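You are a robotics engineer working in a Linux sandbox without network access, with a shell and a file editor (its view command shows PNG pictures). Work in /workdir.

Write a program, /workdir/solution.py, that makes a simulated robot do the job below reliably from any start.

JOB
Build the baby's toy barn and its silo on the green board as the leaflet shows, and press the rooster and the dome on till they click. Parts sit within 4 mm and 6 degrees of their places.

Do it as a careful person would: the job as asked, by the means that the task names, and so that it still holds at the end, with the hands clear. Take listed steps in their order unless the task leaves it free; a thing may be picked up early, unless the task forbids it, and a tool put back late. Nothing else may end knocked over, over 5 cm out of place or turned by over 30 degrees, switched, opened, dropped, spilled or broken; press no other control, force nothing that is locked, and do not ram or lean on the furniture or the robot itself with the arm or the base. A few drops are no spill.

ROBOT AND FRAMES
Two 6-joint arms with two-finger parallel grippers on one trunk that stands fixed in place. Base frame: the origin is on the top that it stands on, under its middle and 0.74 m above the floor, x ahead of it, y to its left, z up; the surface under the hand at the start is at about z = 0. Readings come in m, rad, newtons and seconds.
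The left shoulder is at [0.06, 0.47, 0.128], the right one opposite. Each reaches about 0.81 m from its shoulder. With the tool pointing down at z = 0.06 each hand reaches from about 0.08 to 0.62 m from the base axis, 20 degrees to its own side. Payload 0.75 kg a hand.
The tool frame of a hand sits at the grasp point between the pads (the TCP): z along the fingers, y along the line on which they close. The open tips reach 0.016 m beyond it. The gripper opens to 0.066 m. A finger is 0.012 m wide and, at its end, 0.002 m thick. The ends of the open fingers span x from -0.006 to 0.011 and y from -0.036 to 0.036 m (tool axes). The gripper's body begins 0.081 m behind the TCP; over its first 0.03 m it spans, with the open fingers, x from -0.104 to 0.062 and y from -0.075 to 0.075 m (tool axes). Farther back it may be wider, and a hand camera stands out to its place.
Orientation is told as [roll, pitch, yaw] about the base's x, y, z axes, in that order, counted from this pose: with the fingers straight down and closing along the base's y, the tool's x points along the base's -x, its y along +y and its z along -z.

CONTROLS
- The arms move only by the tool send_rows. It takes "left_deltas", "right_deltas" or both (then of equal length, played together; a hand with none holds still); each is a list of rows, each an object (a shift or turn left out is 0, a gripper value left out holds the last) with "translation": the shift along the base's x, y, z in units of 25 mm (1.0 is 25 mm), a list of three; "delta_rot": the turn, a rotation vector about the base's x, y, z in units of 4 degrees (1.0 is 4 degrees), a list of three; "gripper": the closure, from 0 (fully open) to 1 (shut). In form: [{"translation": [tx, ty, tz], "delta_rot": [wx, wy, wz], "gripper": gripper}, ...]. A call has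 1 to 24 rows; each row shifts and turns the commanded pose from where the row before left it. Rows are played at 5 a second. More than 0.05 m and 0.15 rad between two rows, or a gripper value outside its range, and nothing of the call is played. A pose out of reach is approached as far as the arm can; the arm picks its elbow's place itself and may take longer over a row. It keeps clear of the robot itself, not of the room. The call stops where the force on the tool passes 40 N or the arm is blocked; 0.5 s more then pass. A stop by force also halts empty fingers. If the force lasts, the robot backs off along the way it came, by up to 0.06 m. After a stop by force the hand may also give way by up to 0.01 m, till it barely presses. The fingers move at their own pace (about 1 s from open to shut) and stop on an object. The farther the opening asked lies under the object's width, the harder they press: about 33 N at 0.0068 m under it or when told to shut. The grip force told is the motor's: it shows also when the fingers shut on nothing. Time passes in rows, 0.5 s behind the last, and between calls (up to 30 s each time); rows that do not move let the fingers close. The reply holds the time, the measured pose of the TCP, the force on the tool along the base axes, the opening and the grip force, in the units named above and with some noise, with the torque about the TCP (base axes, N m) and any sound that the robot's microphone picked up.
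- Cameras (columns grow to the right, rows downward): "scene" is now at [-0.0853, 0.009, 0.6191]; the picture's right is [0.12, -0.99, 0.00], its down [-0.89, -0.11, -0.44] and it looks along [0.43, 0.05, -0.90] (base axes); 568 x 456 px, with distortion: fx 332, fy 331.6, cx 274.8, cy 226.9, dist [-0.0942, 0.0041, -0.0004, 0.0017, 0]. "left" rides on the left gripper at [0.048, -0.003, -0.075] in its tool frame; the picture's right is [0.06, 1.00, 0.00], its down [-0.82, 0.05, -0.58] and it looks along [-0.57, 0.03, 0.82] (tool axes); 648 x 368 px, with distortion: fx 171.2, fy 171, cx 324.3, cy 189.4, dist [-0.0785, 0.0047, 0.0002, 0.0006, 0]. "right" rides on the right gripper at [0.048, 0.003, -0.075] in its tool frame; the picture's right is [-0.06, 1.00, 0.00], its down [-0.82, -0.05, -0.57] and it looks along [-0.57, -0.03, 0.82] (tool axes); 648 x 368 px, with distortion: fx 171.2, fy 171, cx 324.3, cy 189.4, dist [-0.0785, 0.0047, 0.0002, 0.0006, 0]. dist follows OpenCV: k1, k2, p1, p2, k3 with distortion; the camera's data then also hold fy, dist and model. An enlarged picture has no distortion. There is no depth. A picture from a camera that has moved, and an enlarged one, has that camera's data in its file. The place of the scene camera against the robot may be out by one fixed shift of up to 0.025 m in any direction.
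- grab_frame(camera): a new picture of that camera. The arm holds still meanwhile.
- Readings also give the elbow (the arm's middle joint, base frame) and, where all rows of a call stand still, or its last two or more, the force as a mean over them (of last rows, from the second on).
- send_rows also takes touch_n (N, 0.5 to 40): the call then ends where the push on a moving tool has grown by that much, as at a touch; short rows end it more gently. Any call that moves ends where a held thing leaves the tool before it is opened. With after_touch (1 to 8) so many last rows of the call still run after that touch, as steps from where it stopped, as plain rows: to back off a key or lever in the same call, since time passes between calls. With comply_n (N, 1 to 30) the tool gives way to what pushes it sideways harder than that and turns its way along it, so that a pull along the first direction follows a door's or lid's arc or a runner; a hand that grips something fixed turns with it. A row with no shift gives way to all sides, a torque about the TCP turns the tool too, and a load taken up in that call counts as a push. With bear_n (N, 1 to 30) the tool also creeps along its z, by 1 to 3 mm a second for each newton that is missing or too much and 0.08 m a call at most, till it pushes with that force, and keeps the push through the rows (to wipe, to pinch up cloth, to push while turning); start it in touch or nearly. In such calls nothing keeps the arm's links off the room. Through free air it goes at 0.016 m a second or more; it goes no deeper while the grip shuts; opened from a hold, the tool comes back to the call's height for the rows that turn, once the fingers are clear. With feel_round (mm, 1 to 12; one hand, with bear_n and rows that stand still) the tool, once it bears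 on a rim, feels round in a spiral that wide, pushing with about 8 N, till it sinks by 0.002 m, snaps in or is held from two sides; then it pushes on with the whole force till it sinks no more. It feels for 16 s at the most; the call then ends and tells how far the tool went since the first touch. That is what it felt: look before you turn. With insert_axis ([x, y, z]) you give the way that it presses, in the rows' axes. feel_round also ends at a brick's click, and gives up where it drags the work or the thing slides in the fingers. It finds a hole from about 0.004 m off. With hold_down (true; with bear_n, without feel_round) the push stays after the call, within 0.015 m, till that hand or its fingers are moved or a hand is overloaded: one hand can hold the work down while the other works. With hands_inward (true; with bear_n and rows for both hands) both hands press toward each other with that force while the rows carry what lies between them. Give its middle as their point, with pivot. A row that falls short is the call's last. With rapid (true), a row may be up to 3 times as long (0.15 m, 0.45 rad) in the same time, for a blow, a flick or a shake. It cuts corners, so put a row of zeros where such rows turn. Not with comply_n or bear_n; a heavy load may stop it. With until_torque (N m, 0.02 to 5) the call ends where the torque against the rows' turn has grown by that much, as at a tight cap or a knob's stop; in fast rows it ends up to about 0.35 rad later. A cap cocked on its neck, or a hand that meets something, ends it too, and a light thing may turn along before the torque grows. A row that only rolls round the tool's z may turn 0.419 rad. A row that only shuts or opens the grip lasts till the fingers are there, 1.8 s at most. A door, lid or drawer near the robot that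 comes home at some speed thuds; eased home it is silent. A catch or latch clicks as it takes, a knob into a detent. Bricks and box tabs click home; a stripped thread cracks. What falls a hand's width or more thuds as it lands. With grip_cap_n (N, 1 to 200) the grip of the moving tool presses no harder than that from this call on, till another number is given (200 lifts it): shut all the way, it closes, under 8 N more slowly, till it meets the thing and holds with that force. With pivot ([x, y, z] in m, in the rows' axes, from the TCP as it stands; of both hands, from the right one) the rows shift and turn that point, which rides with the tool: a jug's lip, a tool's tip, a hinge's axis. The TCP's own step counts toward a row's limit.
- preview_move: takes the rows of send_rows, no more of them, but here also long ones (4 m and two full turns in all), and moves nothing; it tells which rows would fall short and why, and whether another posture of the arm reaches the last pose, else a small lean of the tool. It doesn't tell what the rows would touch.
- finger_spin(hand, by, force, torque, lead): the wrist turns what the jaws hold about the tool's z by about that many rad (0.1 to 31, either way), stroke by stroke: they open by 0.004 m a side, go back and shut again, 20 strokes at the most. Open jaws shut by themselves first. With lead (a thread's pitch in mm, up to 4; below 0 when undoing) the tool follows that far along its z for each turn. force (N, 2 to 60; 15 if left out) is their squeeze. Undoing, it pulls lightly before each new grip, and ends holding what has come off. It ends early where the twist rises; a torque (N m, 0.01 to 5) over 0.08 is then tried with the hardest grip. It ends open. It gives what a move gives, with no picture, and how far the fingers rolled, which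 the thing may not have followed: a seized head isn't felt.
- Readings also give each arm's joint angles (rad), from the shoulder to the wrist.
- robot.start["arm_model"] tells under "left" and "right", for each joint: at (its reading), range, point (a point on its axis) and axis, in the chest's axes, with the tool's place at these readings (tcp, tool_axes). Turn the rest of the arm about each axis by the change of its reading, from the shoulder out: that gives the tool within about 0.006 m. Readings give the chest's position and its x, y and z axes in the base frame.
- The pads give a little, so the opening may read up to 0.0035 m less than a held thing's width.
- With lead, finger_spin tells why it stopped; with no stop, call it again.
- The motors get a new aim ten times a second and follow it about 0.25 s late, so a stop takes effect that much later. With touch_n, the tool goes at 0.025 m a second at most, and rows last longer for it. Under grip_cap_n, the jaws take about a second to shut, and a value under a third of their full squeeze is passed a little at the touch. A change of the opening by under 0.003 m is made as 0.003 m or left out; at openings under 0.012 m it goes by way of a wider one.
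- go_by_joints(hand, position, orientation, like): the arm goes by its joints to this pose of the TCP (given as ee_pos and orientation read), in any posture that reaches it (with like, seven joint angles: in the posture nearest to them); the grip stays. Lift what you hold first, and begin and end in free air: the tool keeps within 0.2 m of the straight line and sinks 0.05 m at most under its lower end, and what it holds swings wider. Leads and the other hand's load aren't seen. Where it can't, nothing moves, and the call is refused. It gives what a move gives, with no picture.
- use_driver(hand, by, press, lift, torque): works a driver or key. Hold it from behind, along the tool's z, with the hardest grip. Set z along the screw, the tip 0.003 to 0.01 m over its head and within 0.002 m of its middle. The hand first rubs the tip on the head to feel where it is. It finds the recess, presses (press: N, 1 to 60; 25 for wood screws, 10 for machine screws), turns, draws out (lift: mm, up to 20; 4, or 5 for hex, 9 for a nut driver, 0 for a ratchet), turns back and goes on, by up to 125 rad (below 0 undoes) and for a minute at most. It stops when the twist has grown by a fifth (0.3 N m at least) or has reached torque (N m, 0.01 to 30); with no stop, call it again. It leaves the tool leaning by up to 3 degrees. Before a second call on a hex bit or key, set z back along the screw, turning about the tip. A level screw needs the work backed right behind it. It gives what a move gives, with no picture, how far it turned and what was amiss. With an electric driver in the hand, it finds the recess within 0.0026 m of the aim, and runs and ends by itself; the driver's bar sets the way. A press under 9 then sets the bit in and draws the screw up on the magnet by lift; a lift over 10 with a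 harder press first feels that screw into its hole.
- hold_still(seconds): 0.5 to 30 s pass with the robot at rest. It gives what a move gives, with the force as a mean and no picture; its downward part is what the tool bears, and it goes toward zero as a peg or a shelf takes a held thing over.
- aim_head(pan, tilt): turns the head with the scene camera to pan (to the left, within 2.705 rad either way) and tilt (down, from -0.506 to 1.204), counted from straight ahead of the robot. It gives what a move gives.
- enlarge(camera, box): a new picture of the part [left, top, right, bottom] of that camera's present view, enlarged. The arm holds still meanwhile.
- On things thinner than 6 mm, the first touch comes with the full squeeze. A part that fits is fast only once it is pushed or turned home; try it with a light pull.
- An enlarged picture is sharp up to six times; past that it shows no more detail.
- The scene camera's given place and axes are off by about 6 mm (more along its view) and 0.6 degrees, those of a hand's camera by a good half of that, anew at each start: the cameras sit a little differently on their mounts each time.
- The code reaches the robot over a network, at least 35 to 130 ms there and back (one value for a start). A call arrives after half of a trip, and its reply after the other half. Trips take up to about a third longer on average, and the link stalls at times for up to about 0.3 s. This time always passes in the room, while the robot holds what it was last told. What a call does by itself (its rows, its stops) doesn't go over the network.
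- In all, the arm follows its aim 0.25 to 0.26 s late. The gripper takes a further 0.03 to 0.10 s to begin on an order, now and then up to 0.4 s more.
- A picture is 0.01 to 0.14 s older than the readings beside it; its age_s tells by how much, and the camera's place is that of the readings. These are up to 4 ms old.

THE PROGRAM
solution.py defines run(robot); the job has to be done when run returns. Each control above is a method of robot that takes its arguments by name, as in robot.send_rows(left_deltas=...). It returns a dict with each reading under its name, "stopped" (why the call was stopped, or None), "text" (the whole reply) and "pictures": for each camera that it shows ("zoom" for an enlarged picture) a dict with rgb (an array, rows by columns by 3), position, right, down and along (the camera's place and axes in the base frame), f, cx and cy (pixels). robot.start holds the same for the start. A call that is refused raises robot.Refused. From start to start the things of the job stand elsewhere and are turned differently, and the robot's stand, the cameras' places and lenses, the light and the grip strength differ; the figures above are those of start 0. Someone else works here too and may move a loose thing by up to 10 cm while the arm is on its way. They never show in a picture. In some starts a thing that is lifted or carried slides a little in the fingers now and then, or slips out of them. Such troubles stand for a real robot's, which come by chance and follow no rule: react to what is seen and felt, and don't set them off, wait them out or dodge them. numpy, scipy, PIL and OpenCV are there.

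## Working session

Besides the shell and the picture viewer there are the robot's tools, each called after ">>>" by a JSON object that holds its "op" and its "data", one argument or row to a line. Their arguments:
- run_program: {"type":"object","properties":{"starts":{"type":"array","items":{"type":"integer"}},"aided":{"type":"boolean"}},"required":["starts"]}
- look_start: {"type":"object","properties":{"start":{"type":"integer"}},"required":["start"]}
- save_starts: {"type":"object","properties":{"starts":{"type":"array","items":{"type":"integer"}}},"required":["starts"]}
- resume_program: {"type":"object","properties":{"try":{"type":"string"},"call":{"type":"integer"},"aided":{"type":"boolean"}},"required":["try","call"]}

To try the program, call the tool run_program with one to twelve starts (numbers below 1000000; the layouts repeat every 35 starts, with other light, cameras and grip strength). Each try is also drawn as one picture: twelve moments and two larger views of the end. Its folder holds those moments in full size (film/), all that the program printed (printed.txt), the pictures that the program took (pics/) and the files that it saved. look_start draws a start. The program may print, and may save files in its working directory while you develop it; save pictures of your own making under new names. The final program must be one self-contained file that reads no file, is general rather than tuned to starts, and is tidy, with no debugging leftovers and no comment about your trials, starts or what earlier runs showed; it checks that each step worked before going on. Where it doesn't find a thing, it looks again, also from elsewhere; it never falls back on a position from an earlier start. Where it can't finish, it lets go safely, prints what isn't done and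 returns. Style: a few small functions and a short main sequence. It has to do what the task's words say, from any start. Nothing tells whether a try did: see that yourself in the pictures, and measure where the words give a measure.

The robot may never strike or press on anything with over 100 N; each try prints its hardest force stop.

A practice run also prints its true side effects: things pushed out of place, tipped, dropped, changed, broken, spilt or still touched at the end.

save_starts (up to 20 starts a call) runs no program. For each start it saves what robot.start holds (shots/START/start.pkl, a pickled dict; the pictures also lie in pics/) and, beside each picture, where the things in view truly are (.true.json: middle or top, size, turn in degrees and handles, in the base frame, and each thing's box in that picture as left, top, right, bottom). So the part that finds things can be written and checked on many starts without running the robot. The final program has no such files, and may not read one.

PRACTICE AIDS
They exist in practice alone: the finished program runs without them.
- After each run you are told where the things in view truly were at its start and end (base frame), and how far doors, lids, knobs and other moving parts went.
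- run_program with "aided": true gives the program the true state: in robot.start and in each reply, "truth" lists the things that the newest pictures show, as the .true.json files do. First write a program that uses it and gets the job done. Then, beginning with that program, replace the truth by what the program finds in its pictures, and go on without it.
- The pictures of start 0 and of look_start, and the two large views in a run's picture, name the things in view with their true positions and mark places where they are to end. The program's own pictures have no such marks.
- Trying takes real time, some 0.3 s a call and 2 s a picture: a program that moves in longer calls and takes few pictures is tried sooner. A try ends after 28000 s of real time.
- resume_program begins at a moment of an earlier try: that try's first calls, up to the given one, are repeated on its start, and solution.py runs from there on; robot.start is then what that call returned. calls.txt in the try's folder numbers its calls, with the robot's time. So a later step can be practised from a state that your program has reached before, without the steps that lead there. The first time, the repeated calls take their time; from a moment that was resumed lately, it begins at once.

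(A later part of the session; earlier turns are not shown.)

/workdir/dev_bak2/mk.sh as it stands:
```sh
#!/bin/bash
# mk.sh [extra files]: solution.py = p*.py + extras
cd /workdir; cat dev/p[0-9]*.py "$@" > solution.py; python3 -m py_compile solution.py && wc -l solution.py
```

>>> {"op": "run_program", "data": {
  "starts": [68,71,72,74,75,76,77,78,79,80,81,99],
  "aided": true
}}

```text
start 68: the program ran to its end; ended at 1306 s after 977 calls; force stops 0; side effects: none; picture: runs/028_start68/film.png
truly, at the start (base frame, m): barn board middle [0.275, -0.053, 0.065], turned 24.0 degrees; window wall middle [0.395, 0.174, 0.05], turned -90.0 degrees; end wall middle [0.345, 0.174, 0.05], turned -90.0 degrees; end wall middle [0.295, 0.173, 0.05], turned -90.0 degrees; door wall middle [0.245, 0.173, 0.05], turned -90.0 degrees; corner post middle [0.212, 0.363, 0.055], turned -91.0 degrees; corner post middle [0.268, 0.363, 0.055], turned -91.0 degrees; corner post middle [0.324, 0.362, 0.055], turned -91.0 degrees; corner post middle [0.38, 0.361, 0.055], turned -91.0 degrees; barn roof middle [0.399, -0.301, 0.049], turned -90.0 degrees; silo drum middle [0.271, -0.466, 0.024], turned -17.0 degrees; silo drum middle [0.274, -0.353, 0.024], turned -64.0 degrees; rooster vane middle [0.286, -0.247, 0.006], turned 104.0 degrees; silo dome middle [0.441, -0.498, 0.017], turned -73.0 degrees; slotted stand middle [0.32, 0.173, 0.011], turned -90.0 degrees; post holder middle [0.296, 0.362, 0.01], turned -91.0 degrees
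truly, at the end (base frame, m): barn board middle [0.275, -0.053, 0.065], turned 23.0 degrees; window wall middle [0.219, -0.025, 0.064], turned -157.0 degrees; end wall middle [0.174, -0.096, 0.064], turned -67.0 degrees; end wall middle [0.302, -0.04, 0.064], turned -67.0 degrees; door wall middle [0.257, -0.113, 0.064], turned -156.0 degrees; corner post middle [0.321, -0.085, 0.058], turned -66.0 degrees; corner post middle [0.283, 0.003, 0.058], turned 113.0 degrees; corner post middle [0.192, -0.141, 0.058], turned 23.0 degrees; corner post middle [0.155, -0.053, 0.058], turned -67.0 degrees; barn roof middle [0.237, -0.068, 0.149], turned -156.0 degrees; silo drum middle [0.366, -0.013, 0.094], turned 76.0 degrees; rooster vane middle [0.235, -0.069, 0.214], turned 23.0 degrees; silo dome middle [0.366, -0.013, 0.135], turned -173.0 degrees; post holder middle [0.289, 0.363, 0.01], turned -91.0 degrees; slotted stand middle [0.319, 0.173, 0.011], turned -90.0 degrees
Mishap: the right arm was stopped: stopped in row 7 (right hand): the held thing left the tool; the commanded pose is now the measured one
Mishap: the dome is not home yet
Done: the barn and its silo stand, and the rooster and the dome have clicked.

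start 71: the program ran to its end; ended at 1111 s after 859 calls; force stops 0; side effects: none; picture: runs/028_start71/film.png
truly, at the start (base frame, m): barn board middle [0.304, -0.158, 0.065], turned 171.0 degrees; window wall middle [0.309, 0.152, 0.05], turned -85.0 degrees; end wall middle [0.259, 0.148, 0.05], turned -85.0 degrees; end wall middle [0.209, 0.144, 0.05], turned -85.0 degrees; door wall middle [0.159, 0.139, 0.05], turned -85.0 degrees; corner post middle [0.204, 0.302, 0.055], turned -66.0 degrees; corner post middle [0.256, 0.325, 0.055], turned -66.0 degrees; corner post middle [0.307, 0.347, 0.055], turned -66.0 degrees; corner post middle [0.358, 0.37, 0.055], turned -66.0 degrees; barn roof middle [0.38, -0.392, 0.049], turned -94.0 degrees; silo drum middle [0.22, -0.004, 0.024], turned -130.0 degrees; silo drum middle [0.179, -0.388, 0.024], turned -167.0 degrees; rooster vane middle [0.213, -0.494, 0.006], turned -166.0 degrees; silo dome middle [0.555, -0.472, 0.017], turned 41.0 degrees; post holder middle [0.281, 0.336, 0.01], turned -66.0 degrees; farm animals box middle [0.725, -0.57, 0.07], turned -97.0 degrees
truly, at the end (base frame, m): barn board middle [0.304, -0.158, 0.065], turned 171.0 degrees; window wall middle [0.337, -0.212, 0.064], turned 171.0 degrees; end wall middle [0.275, -0.154, 0.064], turned -98.0 degrees; corner post middle [0.282, -0.106, 0.058], turned -9.0 degrees; corner post middle [0.406, -0.223, 0.058], turned 171.0 degrees; corner post middle [0.268, -0.201, 0.058], turned 81.0 degrees; barn roof middle [0.344, -0.165, 0.149], turned -9.0 degrees; silo drum middle [0.205, -0.142, 0.046], turned -101.0 degrees; silo drum middle [0.206, -0.143, 0.094], turned -14.0 degrees; rooster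 vane middle [0.347, -0.165, 0.214], turned 171.0 degrees; silo dome middle [0.206, -0.143, 0.135], turned 173.0 degrees; post holder middle [0.28, 0.338, 0.01], turned -66.0 degrees
Mishap: the drum is not where it was
Done: the barn and its silo stand, and the rooster and the dome have clicked.

start 72: the program ran to its end; ended at 1014 s after 802 calls; force stops 0; side effects: none; picture: runs/028_start72/film.png
truly, at the start (base frame, m): barn board middle [0.263, -0.017, 0.065], turned 179.0 degrees; window wall middle [0.453, 0.163, 0.05], turned -93.0 degrees; end wall middle [0.403, 0.166, 0.05], turned -93.0 degrees; end wall middle [0.353, 0.168, 0.05], turned -93.0 degrees; door wall middle [0.303, 0.171, 0.05], turned -93.0 degrees; corner post middle [0.292, 0.38, 0.055], turned -108.0 degrees; corner post middle [0.345, 0.362, 0.055], turned -108.0 degrees; corner post middle [0.398, 0.345, 0.055], turned -108.0 degrees; corner post middle [0.451, 0.327, 0.055], turned -108.0 degrees; barn roof middle [0.443, -0.378, 0.049], turned -133.0 degrees; silo drum middle [0.195, -0.268, 0.024], turned 41.0 degrees; silo drum middle [0.268, -0.489, 0.024], turned 158.0 degrees; rooster vane middle [0.363, -0.164, 0.006], turned 119.0 degrees; silo dome middle [0.351, -0.579, 0.017], turned -95.0 degrees; slotted stand middle [0.378, 0.167, 0.011], turned -93.0 degrees; barn leaflet middle [0.627, -0.017, 0.133], turned -101.0 degrees
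truly, at the end (base frame, m): barn board middle [0.263, -0.017, 0.065], turned 179.0 degrees; window wall middle [0.303, -0.066, 0.064], turned 179.0 degrees; end wall middle [0.374, -0.019, 0.064], turned -91.0 degrees; end wall middle [0.234, -0.017, 0.064], turned -91.0 degrees; door wall middle [0.304, 0.03, 0.064], turned 179.0 degrees; corner post middle [0.234, 0.031, 0.058], turned 179.0 degrees; corner post middle [0.233, -0.065, 0.058], turned 179.0 degrees; corner post middle [0.374, 0.029, 0.058], turned -1.0 degrees; corner post middle [0.373, -0.067, 0.058], turned -1.0 degrees; barn roof middle [0.304, -0.018, 0.149], turned 179.0 degrees; silo drum middle [0.163, -0.016, 0.046], turned -43.0 degrees; silo drum middle [0.163, -0.015, 0.094], turned 57.0 degrees; rooster vane middle [0.307, -0.018, 0.214], turned 179.0 degrees; silo dome middle [0.163, -0.016, 0.135], turned -87.0 degrees; post holder middle [0.37, 0.354, 0.01], turned -108.0 degrees
Done: the barn and its silo stand, and the rooster and the dome have clicked.

start 74: the program ran to its end; ended at 863 s after 720 calls; force stops 0; side effects: none; picture: runs/028_start74/film.png
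truly, at the start (base frame, m): barn board middle [0.296, -0.036, 0.065], turned 2.0 degrees; window wall middle [0.278, 0.246, 0.05], turned -65.0 degrees; end wall middle [0.232, 0.225, 0.05], turned -65.0 degrees; end wall middle [0.187, 0.204, 0.05], turned -65.0 degrees; door wall middle [0.142, 0.183, 0.05], turned -65.0 degrees; corner post middle [0.391, 0.412, 0.055], turned -121.0 degrees; corner post middle [0.439, 0.384, 0.055], turned -121.0 degrees; corner post middle [0.488, 0.355, 0.055], turned -121.0 degrees; corner post middle [0.536, 0.327, 0.055], turned -121.0 degrees; barn roof middle [0.37, -0.239, 0.049], turned -77.0 degrees; silo drum middle [0.2, -0.194, 0.024], turned 22.0 degrees; silo drum middle [0.153, -0.364, 0.024], turned -1.0 degrees; rooster vane middle [0.233, -0.282, 0.006], turned -39.0 degrees; silo dome middle [0.416, -0.443, 0.017], turned -53.0 degrees; slotted stand middle [0.21, 0.214, 0.011], turned -65.0 degrees; post holder middle [0.464, 0.369, 0.01], turned -121.0 degrees
truly, at the end (base frame, m): barn board middle [0.296, -0.035, 0.065], turned 2.0 degrees; window wall middle [0.254, 0.011, 0.064], turned -178.0 degrees; end wall middle [0.186, -0.039, 0.064], turned -88.0 degrees; end wall middle [0.326, -0.033, 0.064], turned -87.0 degrees; door wall middle [0.258, -0.084, 0.064], turned -178.0 degrees; corner post middle [0.188, -0.088, 0.058], turned -177.0 degrees; corner post middle [0.328, -0.082, 0.058], turned 92.0 degrees; corner post middle [0.184, 0.008, 0.058], turned -178.0 degrees; barn roof middle [0.256, -0.037, 0.149], turned 2.0 degrees; silo drum middle [0.396, -0.031, 0.046], turned 0.0 degrees; silo drum middle [0.396, -0.031, 0.094], turned -100.0 degrees; rooster vane middle [0.254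, -0.037, 0.214], turned 2.0 degrees; silo dome middle [0.396, -0.031, 0.135], turned 16.0 degrees; post holder middle [0.462, 0.37, 0.01], turned -121.0 degrees; slotted stand middle [0.21, 0.214, 0.011], turned -65.0 degrees
Done: the barn and its silo stand, and the rooster and the dome have clicked.

start 75: the program ran to its end; ended at 953 s after 791 calls; force stops 0; side effects: none; picture: runs/028_start75/film.png
truly, at the start (base frame, m): barn board middle [0.301, 0.13, 0.065], turned 86.0 degrees; window wall middle [0.455, 0.371, 0.05], turned -96.0 degrees; end wall middle [0.405, 0.376, 0.05], turned -96.0 degrees; end wall middle [0.355, 0.38, 0.05], turned -96.0 degrees; door wall middle [0.306, 0.385, 0.05], turned -96.0 degrees; corner post middle [0.214, 0.525, 0.055], turned -80.0 degrees; corner post middle [0.27, 0.535, 0.055], turned -80.0 degrees; corner post middle [0.325, 0.545, 0.055], turned -80.0 degrees; corner post middle [0.38, 0.555, 0.055], turned -80.0 degrees; barn roof middle [0.431, -0.177, 0.049], turned 100.0 degrees; silo drum middle [0.156, -0.004, 0.024], turned 159.0 degrees; silo drum middle [0.087, -0.179, 0.024], turned 30.0 degrees; rooster vane middle [0.245, -0.345, 0.006], turned -35.0 degrees; silo dome middle [0.101, -0.324, 0.017], turned 59.0 degrees; slotted stand middle [0.38, 0.378, 0.011], turned -96.0 degrees; post holder middle [0.297, 0.54, 0.01], turned -80.0 degrees
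truly, at the end (base frame, m): barn board middle [0.301, 0.13, 0.065], turned 86.0 degrees; window wall middle [0.25, 0.094, 0.064], turned 86.0 degrees; end wall middle [0.293, 0.02, 0.064], turned -4.0 degrees; end wall middle [0.302, 0.16, 0.064], turned 176.0 degrees; door wall middle [0.346, 0.087, 0.064], turned 86.0 degrees; corner post middle [0.351, 0.156, 0.058], turned -94.0 degrees; corner post middle [0.255, 0.164, 0.058], turned -4.0 degrees; corner post middle [0.341, 0.016, 0.058], turned -4.0 degrees; corner post middle [0.245, 0.024, 0.058], turned -94.0 degrees; barn roof middle [0.297, 0.09, 0.149], turned 86.0 degrees; silo drum middle [0.309, 0.23, 0.094], turned 5.0 degrees; silo drum middle [0.309, 0.23, 0.046], turned 37.0 degrees; rooster vane middle [0.297, 0.088, 0.214], turned 86.0 degrees; silo dome middle [0.308, 0.23, 0.135], turned 82.0 degrees; post holder middle [0.294, 0.539, 0.01], turned -80.0 degrees; slotted stand middle [0.38, 0.378, 0.011], turned -96.0 degrees
Done: the barn and its silo stand, and the rooster and the dome have clicked.

start 76: the program ran to its end; ended at 1031 s after 777 calls; force stops 0; side effects: none; picture: runs/028_start76/film.png
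truly, at the start (base frame, m): barn board middle [0.228, -0.067, 0.065], turned -28.0 degrees; window wall middle [0.318, 0.183, 0.05], turned -85.0 degrees; end wall middle [0.269, 0.179, 0.05], turned -85.0 degrees; end wall middle [0.219, 0.175, 0.05], turned -85.0 degrees; door wall middle [0.169, 0.171, 0.05], turned -85.0 degrees; corner post middle [0.15, 0.321, 0.055], turned -71.0 degrees; corner post middle [0.202, 0.339, 0.055], turned -71.0 degrees; corner post middle [0.255, 0.357, 0.055], turned -71.0 degrees; corner post middle [0.308, 0.376, 0.055], turned -71.0 degrees; barn roof middle [0.433, -0.37, 0.049], turned -127.0 degrees; silo drum middle [0.241, -0.455, 0.024], turned -72.0 degrees; silo drum middle [0.039, -0.277, 0.024], turned -13.0 degrees; rooster vane middle [0.228, -0.367, 0.006], turned 51.0 degrees; silo dome middle [0.18, -0.616, 0.017], turned 64.0 degrees; slotted stand middle [0.244, 0.177, 0.011], turned -85.0 degrees; barn leaflet middle [0.561, -0.007, 0.133], turned -80.0 degrees
truly, at the end (base frame, m): barn board middle [0.228, -0.067, 0.065], turned -28.0 degrees; window wall middle [0.216, -0.006, 0.064], turned 152.0 degrees; end wall middle [0.132, -0.015, 0.064], turned 62.0 degrees; end wall middle [0.256, -0.08, 0.064], turned 63.0 degrees; door wall middle [0.171, -0.09, 0.064], turned -28.0 degrees; corner post middle [0.233, -0.123, 0.058], turned 62.0 degrees; corner post middle [0.277, -0.038, 0.058], turned -28.0 degrees; corner post middle [0.109, -0.058, 0.058], turned -28.0 degrees; corner post middle [0.153, 0.027, 0.058], turned 152.0 degrees; barn roof middle [0.193, -0.047, 0.149], turned 152.0 degrees; silo drum middle [0.317, -0.113, 0.094], turned -119.0 degrees; silo drum middle [0.317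, -0.113, 0.046], turned -84.0 degrees; rooster vane middle [0.191, -0.046, 0.214], turned -28.0 degrees; silo dome middle [0.317, -0.113, 0.135], turned 115.0 degrees; post holder middle [0.225, 0.349, 0.01], turned -71.0 degrees; slotted stand middle [0.243, 0.177, 0.011], turned -85.0 degrees
Done: the barn and its silo stand, and the rooster and the dome have clicked.

start 77: the program ran to its end; ended at 976 s after 805 calls; force stops 0; side effects: none; picture: runs/028_start77/film.png
truly, at the start (base frame, m): barn board middle [0.344, 0.128, 0.065], turned -93.0 degrees; window wall middle [0.424, 0.366, 0.05], turned -94.0 degrees; end wall middle [0.374, 0.37, 0.05], turned -94.0 degrees; end wall middle [0.324, 0.374, 0.05], turned -94.0 degrees; door wall middle [0.275, 0.378, 0.05], turned -94.0 degrees; corner post middle [0.218, 0.584, 0.055], turned -112.0 degrees; corner post middle [0.27, 0.563, 0.055], turned -112.0 degrees; corner post middle [0.322, 0.542, 0.055], turned -112.0 degrees; corner post middle [0.374, 0.521, 0.055], turned -112.0 degrees; barn roof middle [0.317, -0.159, 0.049], turned -94.0 degrees; silo drum middle [0.297, -0.384, 0.024], turned -17.0 degrees; silo drum middle [0.064, -0.154, 0.024], turned 73.0 degrees; rooster vane middle [0.093, -0.293, 0.006], turned -153.0 degrees; silo dome middle [0.561, -0.304, 0.017], turned -91.0 degrees; slotted stand middle [0.349, 0.372, 0.011], turned -94.0 degrees; farm animals box middle [0.725, -0.37, 0.07], turned -97.0 degrees
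truly, at the end (base frame, m): barn board middle [0.275, 0.133, 0.065], turned -92.0 degrees; window wall middle [0.325, 0.171, 0.064], turned -92.0 degrees; end wall middle [0.279, 0.243, 0.064], turned -2.0 degrees; end wall middle [0.275, 0.103, 0.064], turned -1.0 degrees; door wall middle [0.228, 0.173, 0.064], turned -92.0 degrees; corner post middle [0.327, 0.241, 0.058], turned -92.0 degrees; corner post middle [0.23, 0.244, 0.058], turned -92.0 degrees; corner post middle [0.322, 0.101, 0.058], turned -92.0 degrees; corner post middle [0.226, 0.104, 0.058], turned -92.0 degrees; barn roof middle [0.277, 0.172, 0.149], turned -91.0 degrees; silo drum middle [0.273, 0.034, 0.046], turned -172.0 degrees; silo drum middle [0.272, 0.033, 0.094], turned 4.0 degrees; rooster vane middle [0.277, 0.174, 0.214], turned -91.0 degrees; silo dome middle [0.272, 0.033, 0.135], turned -6.0 degrees; post holder middle [0.295, 0.553, 0.01], turned -112.0 degrees; slotted stand middle [0.348, 0.372, 0.011], turned -94.0 degrees
Mishap: the board is not where it was
Done: the barn and its silo stand, and the rooster and the dome have clicked.

start 78: the program ran to its end; ended at 891 s after 765 calls; force stops 0; side effects: none; picture: runs/028_start78/film.png
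truly, at the start (base frame, m): barn board middle [0.237, -0.087, 0.065], turned -89.0 degrees; window wall middle [0.412, 0.159, 0.05], turned -100.0 degrees; end wall middle [0.363, 0.167, 0.05], turned -100.0 degrees; end wall middle [0.314, 0.175, 0.05], turned -100.0 degrees; door wall middle [0.264, 0.184, 0.05], turned -100.0 degrees; corner post middle [0.289, 0.328, 0.055], turned -71.0 degrees; corner post middle [0.342, 0.345, 0.055], turned -71.0 degrees; corner post middle [0.395, 0.363, 0.055], turned -71.0 degrees; corner post middle [0.448, 0.381, 0.055], turned -71.0 degrees; barn roof middle [0.539, -0.357, 0.049], turned 72.0 degrees; silo drum middle [0.374, -0.011, 0.024], turned -146.0 degrees; silo drum middle [0.376, -0.153, 0.024], turned -150.0 degrees; rooster vane middle [0.321, -0.332, 0.006], turned 124.0 degrees; silo dome middle [0.024, -0.26, 0.017], turned 54.0 degrees; slotted stand middle [0.338, 0.171, 0.011], turned -100.0 degrees; barn leaflet middle [0.613, 0.011, 0.133], turned -89.0 degrees
truly, at the end (base frame, m): barn board middle [0.187, -0.071, 0.065], turned -87.0 degrees; window wall middle [0.234, -0.029, 0.064], turned -87.0 degrees; end wall middle [0.182, 0.039, 0.064], turned -177.0 degrees; end wall middle [0.189, -0.101, 0.064], turned -177.0 degrees; door wall middle [0.138, -0.034, 0.064], turned -88.0 degrees; corner post middle [0.23, 0.041, 0.058], turned -87.0 degrees; corner post middle [0.134, 0.037, 0.058], turned 3.0 degrees; corner post middle [0.237, -0.099, 0.058], turned -177.0 degrees; corner post middle [0.14, -0.103, 0.058], turned -88.0 degrees; barn roof middle [0.184, -0.032, 0.149], turned 93.0 degrees; silo drum middle [0.192, -0.171, 0.094], turned -112.0 degrees; silo drum middle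 [0.192, -0.171, 0.046], turned 161.0 degrees; rooster vane middle [0.184, -0.03, 0.214], turned -86.0 degrees; silo dome middle [0.192, -0.171, 0.135], turned -173.0 degrees; post holder middle [0.366, 0.356, 0.01], turned -72.0 degrees
Mishap: the board is not where it was
Done: the barn and its silo stand, and the rooster and the dome have clicked.

start 79: the program ran to its end; ended at 1015 s after 805 calls; force stops 0; side effects: none; picture: runs/028_start79/film.png
truly, at the start (base frame, m): barn board middle [0.245, -0.035, 0.065], turned 125.0 degrees; window wall middle [0.413, 0.236, 0.05], turned -85.0 degrees; end wall middle [0.363, 0.232, 0.05], turned -85.0 degrees; end wall middle [0.313, 0.227, 0.05], turned -85.0 degrees; door wall middle [0.264, 0.223, 0.05], turned -85.0 degrees; corner post middle [0.244, 0.372, 0.055], turned -74.0 degrees; corner post middle [0.297, 0.387, 0.055], turned -74.0 degrees; corner post middle [0.351, 0.403, 0.055], turned -74.0 degrees; corner post middle [0.405, 0.419, 0.055], turned -74.0 degrees; barn roof middle [0.375, -0.329, 0.049], turned -89.0 degrees; silo drum middle [0.225, -0.269, 0.024], turned 32.0 degrees; silo drum middle [0.232, -0.401, 0.024], turned 179.0 degrees; rooster vane middle [0.488, -0.129, 0.006], turned -13.0 degrees; silo dome middle [0.411, -0.522, 0.017], turned 46.0 degrees; slotted stand middle [0.338, 0.229, 0.011], turned -85.0 degrees; post holder middle [0.324, 0.395, 0.01], turned -74.0 degrees
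truly, at the end (base frame, m): barn board middle [0.245, -0.035, 0.065], turned 125.0 degrees; window wall middle [0.228, -0.096, 0.064], turned -55.0 degrees; end wall middle [0.307, -0.126, 0.064], turned 35.0 degrees; end wall middle [0.227, -0.011, 0.064], turned -145.0 degrees; door wall middle [0.307, -0.041, 0.064], turned -55.0 degrees; corner post middle [0.267, 0.017, 0.058], turned 35.0 degrees; corner post middle [0.188, -0.038, 0.058], turned 35.0 degrees; corner post middle [0.347, -0.098, 0.058], turned 35.0 degrees; corner post middle [0.268, -0.153, 0.058], turned 35.0 degrees; barn roof middle [0.268, -0.068, 0.149], turned -55.0 degrees; silo drum middle [0.187, 0.046, 0.094], turned -88.0 degrees; silo drum middle [0.187, 0.046, 0.046], turned 46.0 degrees; rooster vane middle [0.269, -0.07, 0.214], turned 125.0 degrees; silo dome middle [0.187, 0.046, 0.135], turned 51.0 degrees; post holder middle [0.321, 0.394, 0.01], turned -73.0 degrees; slotted stand middle [0.338, 0.229, 0.011], turned -85.0 degrees
Done: the barn and its silo stand, and the rooster and the dome have clicked.

start 80: the program ran to its end; ended at 905 s after 739 calls; force stops 0; side effects: none; picture: runs/028_start80/film.png
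truly, at the start (base frame, m): barn board middle [0.269, 0.015, 0.065], turned 163.0 degrees; window wall middle [0.268, 0.256, 0.05], turned -79.0 degrees; end wall middle [0.219, 0.246, 0.05], turned -79.0 degrees; end wall middle [0.17, 0.237, 0.05], turned -79.0 degrees; door wall middle [0.121, 0.227, 0.05], turned -79.0 degrees; corner post middle [0.212, 0.389, 0.055], turned -73.0 degrees; corner post middle [0.265, 0.405, 0.055], turned -73.0 degrees; corner post middle [0.319, 0.421, 0.055], turned -73.0 degrees; corner post middle [0.373, 0.437, 0.055], turned -73.0 degrees; barn roof middle [0.494, -0.299, 0.049], turned 16.0 degrees; silo drum middle [0.176, -0.174, 0.024], turned 165.0 degrees; silo drum middle [0.069, -0.324, 0.024], turned 49.0 degrees; rooster vane middle [0.318, -0.402, 0.006], turned 126.0 degrees; silo dome middle [0.217, -0.324, 0.017], turned -43.0 degrees; barn leaflet middle [0.563, 0.055, 0.133], turned -95.0 degrees; slotted stand middle [0.194, 0.241, 0.011], turned -79.0 degrees
truly, at the end (base frame, m): barn board middle [0.269, 0.015, 0.065], turned 163.0 degrees; window wall middle [0.294, -0.043, 0.064], turned -17.0 degrees; end wall middle [0.375, -0.018, 0.064], turned -107.0 degrees; end wall middle [0.241, 0.023, 0.064], turned 73.0 degrees; corner post middle [0.255, 0.069, 0.058], turned -18.0 degrees; corner post middle [0.226, -0.023, 0.058], turned -17.0 degrees; corner post middle [0.388, 0.028, 0.058], turned 73.0 degrees; corner post middle [0.36, -0.064, 0.058], turned 73.0 degrees; barn roof middle [0.308, 0.003, 0.149], turned -17.0 degrees; silo drum middle [0.174, 0.044, 0.046], turned -171.0 degrees; silo drum middle [0.173, 0.044, 0.094], turned 112.0 degrees; rooster vane middle [0.31, 0.002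, 0.214], turned 162.0 degrees; silo dome middle [0.173, 0.044, 0.135], turned 140.0 degrees; post holder middle [0.288, 0.413, 0.01], turned -74.0 degrees; slotted stand middle [0.194, 0.241, 0.011], turned -79.0 degrees
Done: the barn and its silo stand, and the rooster and the dome have clicked.

start 81: the program ran to its end; ended at 920 s after 723 calls; force stops 0; side effects: none; picture: runs/028_start81/film.png
truly, at the start (base frame, m): barn board middle [0.277, 0.116, 0.065], turned -40.0 degrees; window wall middle [0.348, 0.369, 0.05], turned -91.0 degrees; end wall middle [0.298, 0.37, 0.05], turned -91.0 degrees; end wall middle [0.248, 0.37, 0.05], turned -91.0 degrees; door wall middle [0.198, 0.371, 0.05], turned -91.0 degrees; corner post middle [0.245, 0.54, 0.055], turned -96.0 degrees; corner post middle [0.301, 0.534, 0.055], turned -96.0 degrees; corner post middle [0.357, 0.528, 0.055], turned -96.0 degrees; corner post middle [0.412, 0.522, 0.055], turned -96.0 degrees; barn roof middle [0.342, -0.184, 0.049], turned -99.0 degrees; silo drum middle [0.108, -0.249, 0.024], turned -166.0 degrees; silo drum middle [0.315, -0.38, 0.024], turned 148.0 degrees; rooster vane middle [0.223, -0.196, 0.006], turned 2.0 degrees; silo dome middle [0.483, -0.291, 0.017], turned -41.0 degrees; slotted stand middle [0.273, 0.37, 0.011], turned -91.0 degrees; post holder middle [0.329, 0.531, 0.01], turned -96.0 degrees
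truly, at the end (base frame, m): barn board middle [0.277, 0.116, 0.065], turned -40.0 degrees; window wall middle [0.276, 0.179, 0.064], turned -40.0 degrees; end wall middle [0.192, 0.187, 0.064], turned 50.0 degrees; end wall middle [0.3, 0.097, 0.064], turned 51.0 degrees; door wall middle [0.215, 0.105, 0.064], turned -40.0 degrees; corner post middle [0.223, 0.224, 0.058], turned -40.0 degrees; corner post middle [0.269, 0.059, 0.058], turned -40.0 degrees; corner post middle [0.331, 0.134, 0.058], turned -40.0 degrees; corner post middle [0.161, 0.15, 0.058], turned -40.0 degrees; barn roof middle [0.246, 0.143, 0.149], turned -40.0 degrees; silo drum middle [0.353, 0.052, 0.046], turned 138.0 degrees; silo drum middle [0.353, 0.051, 0.094], turned 164.0 degrees; rooster vane middle [0.245, 0.144, 0.214], turned -40.0 degrees; silo dome middle [0.353, 0.052, 0.135], turned 117.0 degrees; post holder middle [0.324, 0.531, 0.01], turned -96.0 degrees; slotted stand middle [0.269, 0.371, 0.011], turned -91.0 degrees
Done: the barn and its silo stand, and the rooster and the dome have clicked.

start 99: the program ran to its end; ended at 1168 s after 842 calls; force stops 0; side effects: none; picture: runs/028_start99/film.png
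truly, at the start (base frame, m): barn board middle [0.237, -0.015, 0.065], turned -90.0 degrees; window wall middle [0.386, 0.237, 0.05], turned -85.0 degrees; end wall middle [0.336, 0.233, 0.05], turned -85.0 degrees; end wall middle [0.286, 0.229, 0.05], turned -85.0 degrees; door wall middle [0.237, 0.225, 0.05], turned -85.0 degrees; corner post middle [0.271, 0.364, 0.055], turned -84.0 degrees; corner post middle [0.327, 0.37, 0.055], turned -84.0 degrees; corner post middle [0.383, 0.376, 0.055], turned -84.0 degrees; corner post middle [0.438, 0.382, 0.055], turned -84.0 degrees; barn roof middle [0.39, -0.315, 0.049], turned -90.0 degrees; silo drum middle [0.138, -0.219, 0.024], turned -143.0 degrees; silo drum middle [0.393, -0.061, 0.024], turned -56.0 degrees; rooster vane middle [0.53, -0.243, 0.006], turned 92.0 degrees; silo dome middle [0.193, -0.324, 0.017], turned -96.0 degrees; slotted stand middle [0.311, 0.231, 0.011], turned -85.0 degrees; barn leaflet middle [0.595, 0.049, 0.133], turned -91.0 degrees
truly, at the end (base frame, m): barn board middle [0.237, -0.015, 0.065], turned -90.0 degrees; window wall middle [0.285, 0.026, 0.064], turned 90.0 degrees; end wall middle [0.237, 0.095, 0.064], turned -180.0 degrees; end wall middle [0.237, -0.044, 0.064], turned 0.0 degrees; door wall middle [0.189, 0.026, 0.064], turned -90.0 degrees; corner post middle [0.189, -0.045, 0.058], turned 90.0 degrees; corner post middle [0.286, -0.044, 0.058], turned 1.0 degrees; corner post middle [0.189, 0.096, 0.058], turned 90.0 degrees; corner post middle [0.285, 0.096, 0.058], turned 90.0 degrees; barn roof middle [0.237, 0.026, 0.149], turned -90.0 degrees; silo drum middle [0.238, -0.114, 0.046], turned -173.0 degrees; silo drum middle [0.677, -0.35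, 0.025], turned 147.0 degrees; rooster vane middle [0.237, 0.029, 0.214], turned -91.0 degrees; silo dome middle [0.193, -0.324, 0.017], turned -96.0 degrees; post holder middle [0.353, 0.374, 0.01], turned -84.0 degrees; slotted stand middle [0.311, 0.231, 0.011], turned -86.0 degrees
Mishap: the right arm was stopped: stopped in row 6 (right hand): the held thing left the tool; the commanded pose is now the measured one
Mishap: neither arm can get at the drum
Mishap: neither arm can get at the drum
Mishap: neither arm can get at the drum
Mishap: neither arm can get at the drum
Mishap: neither arm can get at the drum
Mishap: neither arm can get at the drum
Mishap: neither arm can get at the drum
Mishap: neither arm can get at the drum
Stopped: too many mishaps
Not done: drum, dome
```

```bash
cd /workdir; sed -n '/STEP 12/,$p' runs/028_start99/log.txt | cut -c1-200 | head -24; grep -B6 -A5 STOPPED runs/028_start68/log.txt | cut -c1-160; grep -c "off groove" runs/028_*/log.txt | tr '\n' ' '; ls runs/028_start99/film runs/028_start99/ck*  | tr '\n' ' '
```

```text
==== STEP 12 drum call 654 t827
LEG drum right cost 0.1 spot False axis [-0.1  0.2 -1. ] [-0.5  0.9 41.4]
L139 c658 t838 r hand[-0.5 -0.1 -1.1 -0.2 0.1 0. ] drum[-1.4 0.  1.9 -0.2 -0.1 -0. ]0.78/134,0.82/158
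L140 c661 t841 r hand[0.2 0.3 0.4 0.1 -0.1 -0.1] drum[-0.1 -0.1 -0.  0.  0.  0.2]0.77/106,0.86/153
     settle 0 x-0.9
L141 c666 t847 r hand[0.1 -0.  0.5 0.1 -0.  0. ] drum[-0.3 -0.2 0.6 -0. -0.1 -0. ]0.83/115,0.92/154
  STOPPED c667 t849.9 stopped in row 6 (right hand): the held thing left the tool; the commanded pose is now the measured one | left_ee_pos: [0.2494, 0.4702, 0.3316] left_contact_force: [-0.4, -0.3, 1
Mishap: the right arm was stopped: stopped in row 6 (right hand): the held thing left the tool; the commanded pose is now the measured one
==== RECOVER call 667 t850
S142 c678 drum True [ 680.3 -371.8   24. ] yaw 153.2 up 0.02 pics 3 None
==== STEP 12 drum call 680 t862
LEG drum left cost inf spot False axis [ 0.9  0.  -0.5] [-4.8  0.  39.7]
Mishap: neither arm can get at the drum
==== RECOVER call 680 t862
S143 c689 drum False [ 240.9 -117.1   61.1] yaw -48.6 up 1.00 pics 2 None
S144 c692 drum True [ 662.2 -370.4   28.1] yaw 146.4 up 0.00 pics 1 None
L145 c697 t884 l hand[-0.4 3.6 0.6 0.4 -0.1 0.6] board[-0. -0. -0.1 0.1 -0.  0. ]0.89/282,0.89/113 door [-0.1 0.7 -0. -0.3 -0. -0.8]0.84/51,0.00/0 end w[-0. 0. -0. 0. -0. 0.]0.00/0,0.00/0 end w[-1.6 0
L146 c700 t890 l hand[-0.4 -1.8 0.2 0.1 -0.1 -0.1] board[0.  0.1 -0.1 0. -0.  0. ]0.98/186,0.86/260 door [0.1 -0.5 -0.5 -0.5 -0.1 0.7]0.96/51,0.84/43 end w[-0. 0. -0. -0. 0. 0.]0.00/0,0.00/0 end w[0. 
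L147 c704 t899 l hand[1.7 1.9 0.2 -1.  0.3 0.1] board[0. -0. -0. 0. -0. -0.]0.88/281,0.74/148 door [-0.  0.2 -0.3 -0.3 0.  0. ]0.94/51,0.00/0 end w[-0. -0. -0. 0. 0. 0.]0.00/0,0.00/0 end w[0. -0. 0. -
L148 c707 t906 l hand[0.5 0.5 -0.2 -0.1 0. -0.1] board[0.1 -0.1 -0.  0. -0.  0. ]0.91/233,0.93/204 door [-0.2 0.2 -0.3 0.5 0.1 0.1]0.94/51,0.83/78 end w[-0. 0. 0. 0. -0. -0.]0.00/0,0.00/0 end w[-0. -0
L149 c711 t915 r hand[0.2 -0.3 0.2 -0.1 0.1 0.3] board[0.  0. -0.1 0.  0.  0. ]0.91/279,0.81/204 door [0.1 0.1 -0.3 -0.3 -0.2 -0.1]0.92/51,0.00/0 end w[0.2 0.2 0. -0.2 0.6 -0.2]0.00/0,0.84/44 end w[0.
L150 c714 t919 r hand[0.2 -0.6 -0.2 0.  0.1 -0.2] board[0.1 0.1 -0.1 0.  0.  0. ]0.88/282,0.91/284 door [-0. -0.1 0.2 0.5 0.2 0.1]0.91/53,0.56/78 end w[-0. -0.1 0.  0.4 0.5 -0.2]0.00/0,0.74/58 end w[-
L151 c717 t924 r hand[-0.2 0.6 0.1 0.1 0.1 -0.1] board[-0. -0. -0.1 -0.  0. -0. ]0.90/285,0.88/252 door [0.1 0.2 -0.3 -0.3 -0.2 -0.1]0.92/51,0.00/0 end w[-0.  0.1 0.4 -0. -0.2 0.7]0.00/0,0.78/60 end w
L152 c720 t931 r hand[-0.8 0.2 0.3 -0.5 -0.2 0.1] board[0. -0. -0. -0. -0. -0.]0.91/280,0.67/148 door [-0.  0.2 -0. -0. -0. -0.2]0.94/51,0.00/0 end w[0. 0. 0. 0. -0. -0.]0.00/0,0.00/0 end w[0. 0. 0. 0
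PLACED rooster [ 0.1  0.1  0.4  0.6 -0.5 -0.7]
==== STEP 11 drum call 624 t843
LEG drum right cost 3.0 spot True axis [ 0.1  0.2 -1. ] [ 0.5  0.9 41.4]
L126 c629 t870 r hand[-0.  0.2 -0.9 -0.1 0.1 0. ] drum[-0.2 0.3 0.3 -0. -0.  1. ]0.86/162,0.92/152
L127 c632 t872 r hand[-0.3 0.7 0.5 0.  0.  0.1] drum[-0.1 0.  0.1 -0.  0. -0.1]0.86/132,0.94/155
     settle 0 y1.4
  STOPPED c635 t878.6 stopped in row 7 (right hand): the held thing left the tool; the commanded pose is now the measured one | left_ee_pos: [0.2533, 0.4706, 0.
Mishap: the right arm was stopped: stopped in row 7 (right hand): the held thing left the tool; the commanded pose is now the measured one
==== RECOVER call 635 t879
S128 c645 drum True [ 269.2 -351.8   -0.9] yaw 1.7 up 1.00 pics 1 None
S129 c651 window wall False [ 680.2 -514.     3.7] yaw 82.9 up -0.01 pics 6 None
S130 c658 window wall False [ 674.6 -538.7    4.6] yaw 82.4 up 0.00 pics 5 None
runs/028_start68/log.txt:0 runs/028_start71/log.txt:0 runs/028_start72/log.txt:0 runs/028_start74/log.txt:0 runs/028_start75/log.txt:0 runs/028_start76/log.txt:0 runs/028_start77/log.txt:0 runs/028_start78/log.txt:0 runs/028_start79/log.txt:0 runs/028_start80/log.txt:0 runs/028_start81/log.txt:0 runs/028_start99/log.txt:0 runs/028_start99/ck0052.pkl runs/028_start99/ck0096.pkl runs/028_start99/ck0135.pkl runs/028_start99/ck0182.pkl runs/028_start99/ck0241.pkl runs/028_start99/ck0327.pkl runs/028_start99/ck0398.pkl runs/028_start99/ck0453.pkl runs/028_start99/ck0516.pkl runs/028_start99/ck0547.pkl runs/028_start99/ck0608.pkl runs/028_start99/ck0654.pkl runs/028_start99/ck0667.pkl runs/028_start99/ck0680.pkl runs/028_start99/ck0721.pkl runs/028_start99/ck0731.pkl runs/028_start99/ck0741.pkl runs/028_start99/ck0782.pkl runs/028_start99/ck0792.pkl runs/028_start99/ck0802.pkl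 runs/028_start99/ck0840.pkl  runs/028_start99/film: 00_0s.png 01_38s.png 02_79s.png 03_139s.png 04_201s.png 05_278s.png 06_390s.png 07_541s.png 08_707s.png 09_871s.png 10_1026s.png 11_1168s.png 
```

View /workdir/runs/028_start99/film.png

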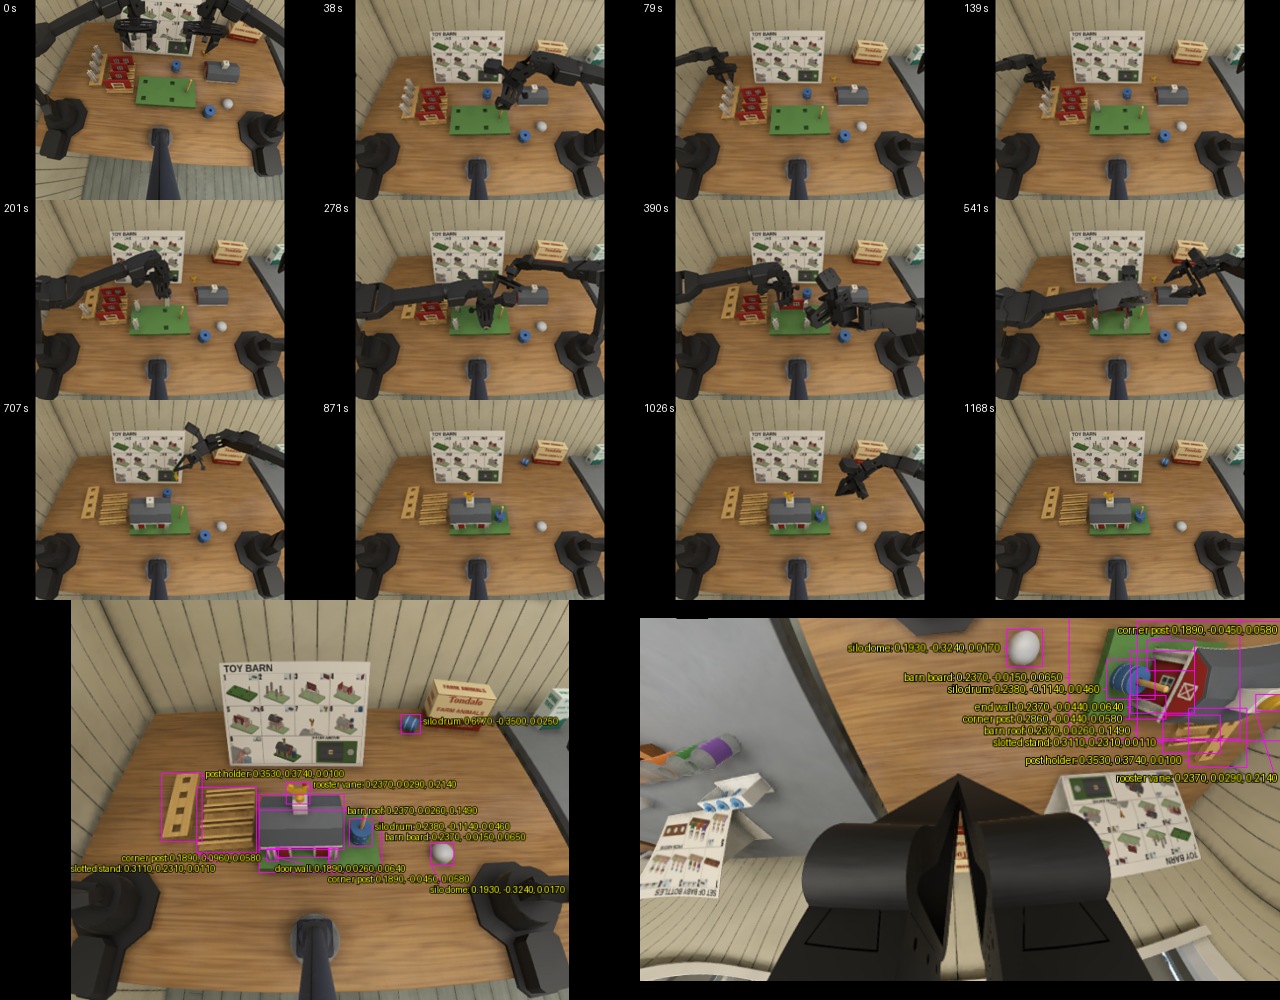

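```bash
cd /workdir; wc dev/p*.py; cat dev/mk.sh dev/mkd.sh
```

```text
  196   975  7823 dev/p1_geometry.py
  156   967  6987 dev/p2_models.py
  251  1799 14245 dev/p3_vision.py
  278  1994 14924 dev/p4_arm.py
  250  1837 12996 dev/p5_plan.py
  334  2205 17705 dev/p6_bench.py
  504  3005 23271 dev/p7_job.py
 1969 12782 97951 total
#!/bin/bash
# mk.sh [extra files]: solution.py = p*.py + extras; without extras the note(...) lines are left out
cd /workdir
if [ $# -eq 0 ]; then cat dev/p[0-9]*.py | grep -v '^ *note(' > solution.py; else cat dev/p[0-9]*.py "$@" > solution.py; fi
python3 -m py_compile solution.py && wc -l solution.py
#!/bin/bash
# mkd.sh [checkpoint.pkl|-] [last step] [extra files]: solution.py with debugging, optionally resuming from a checkpoint
cd /workdir; echo > /tmp/ck.py
if [ -n "$1" ] && [ "$1" != "-" ]; then echo "CK='$(base64 -w0 $1)'" >> /tmp/ck.py; python3 -c "import pickle;print('resume at call',pickle.load(open('$1','rb'))['n'])"; fi
[ -n "$2" ] && echo "ONLY=$2" >> /tmp/ck.py
shift; shift
dev/mk.sh "$@" /tmp/ck.py dev/x_debug.py
```

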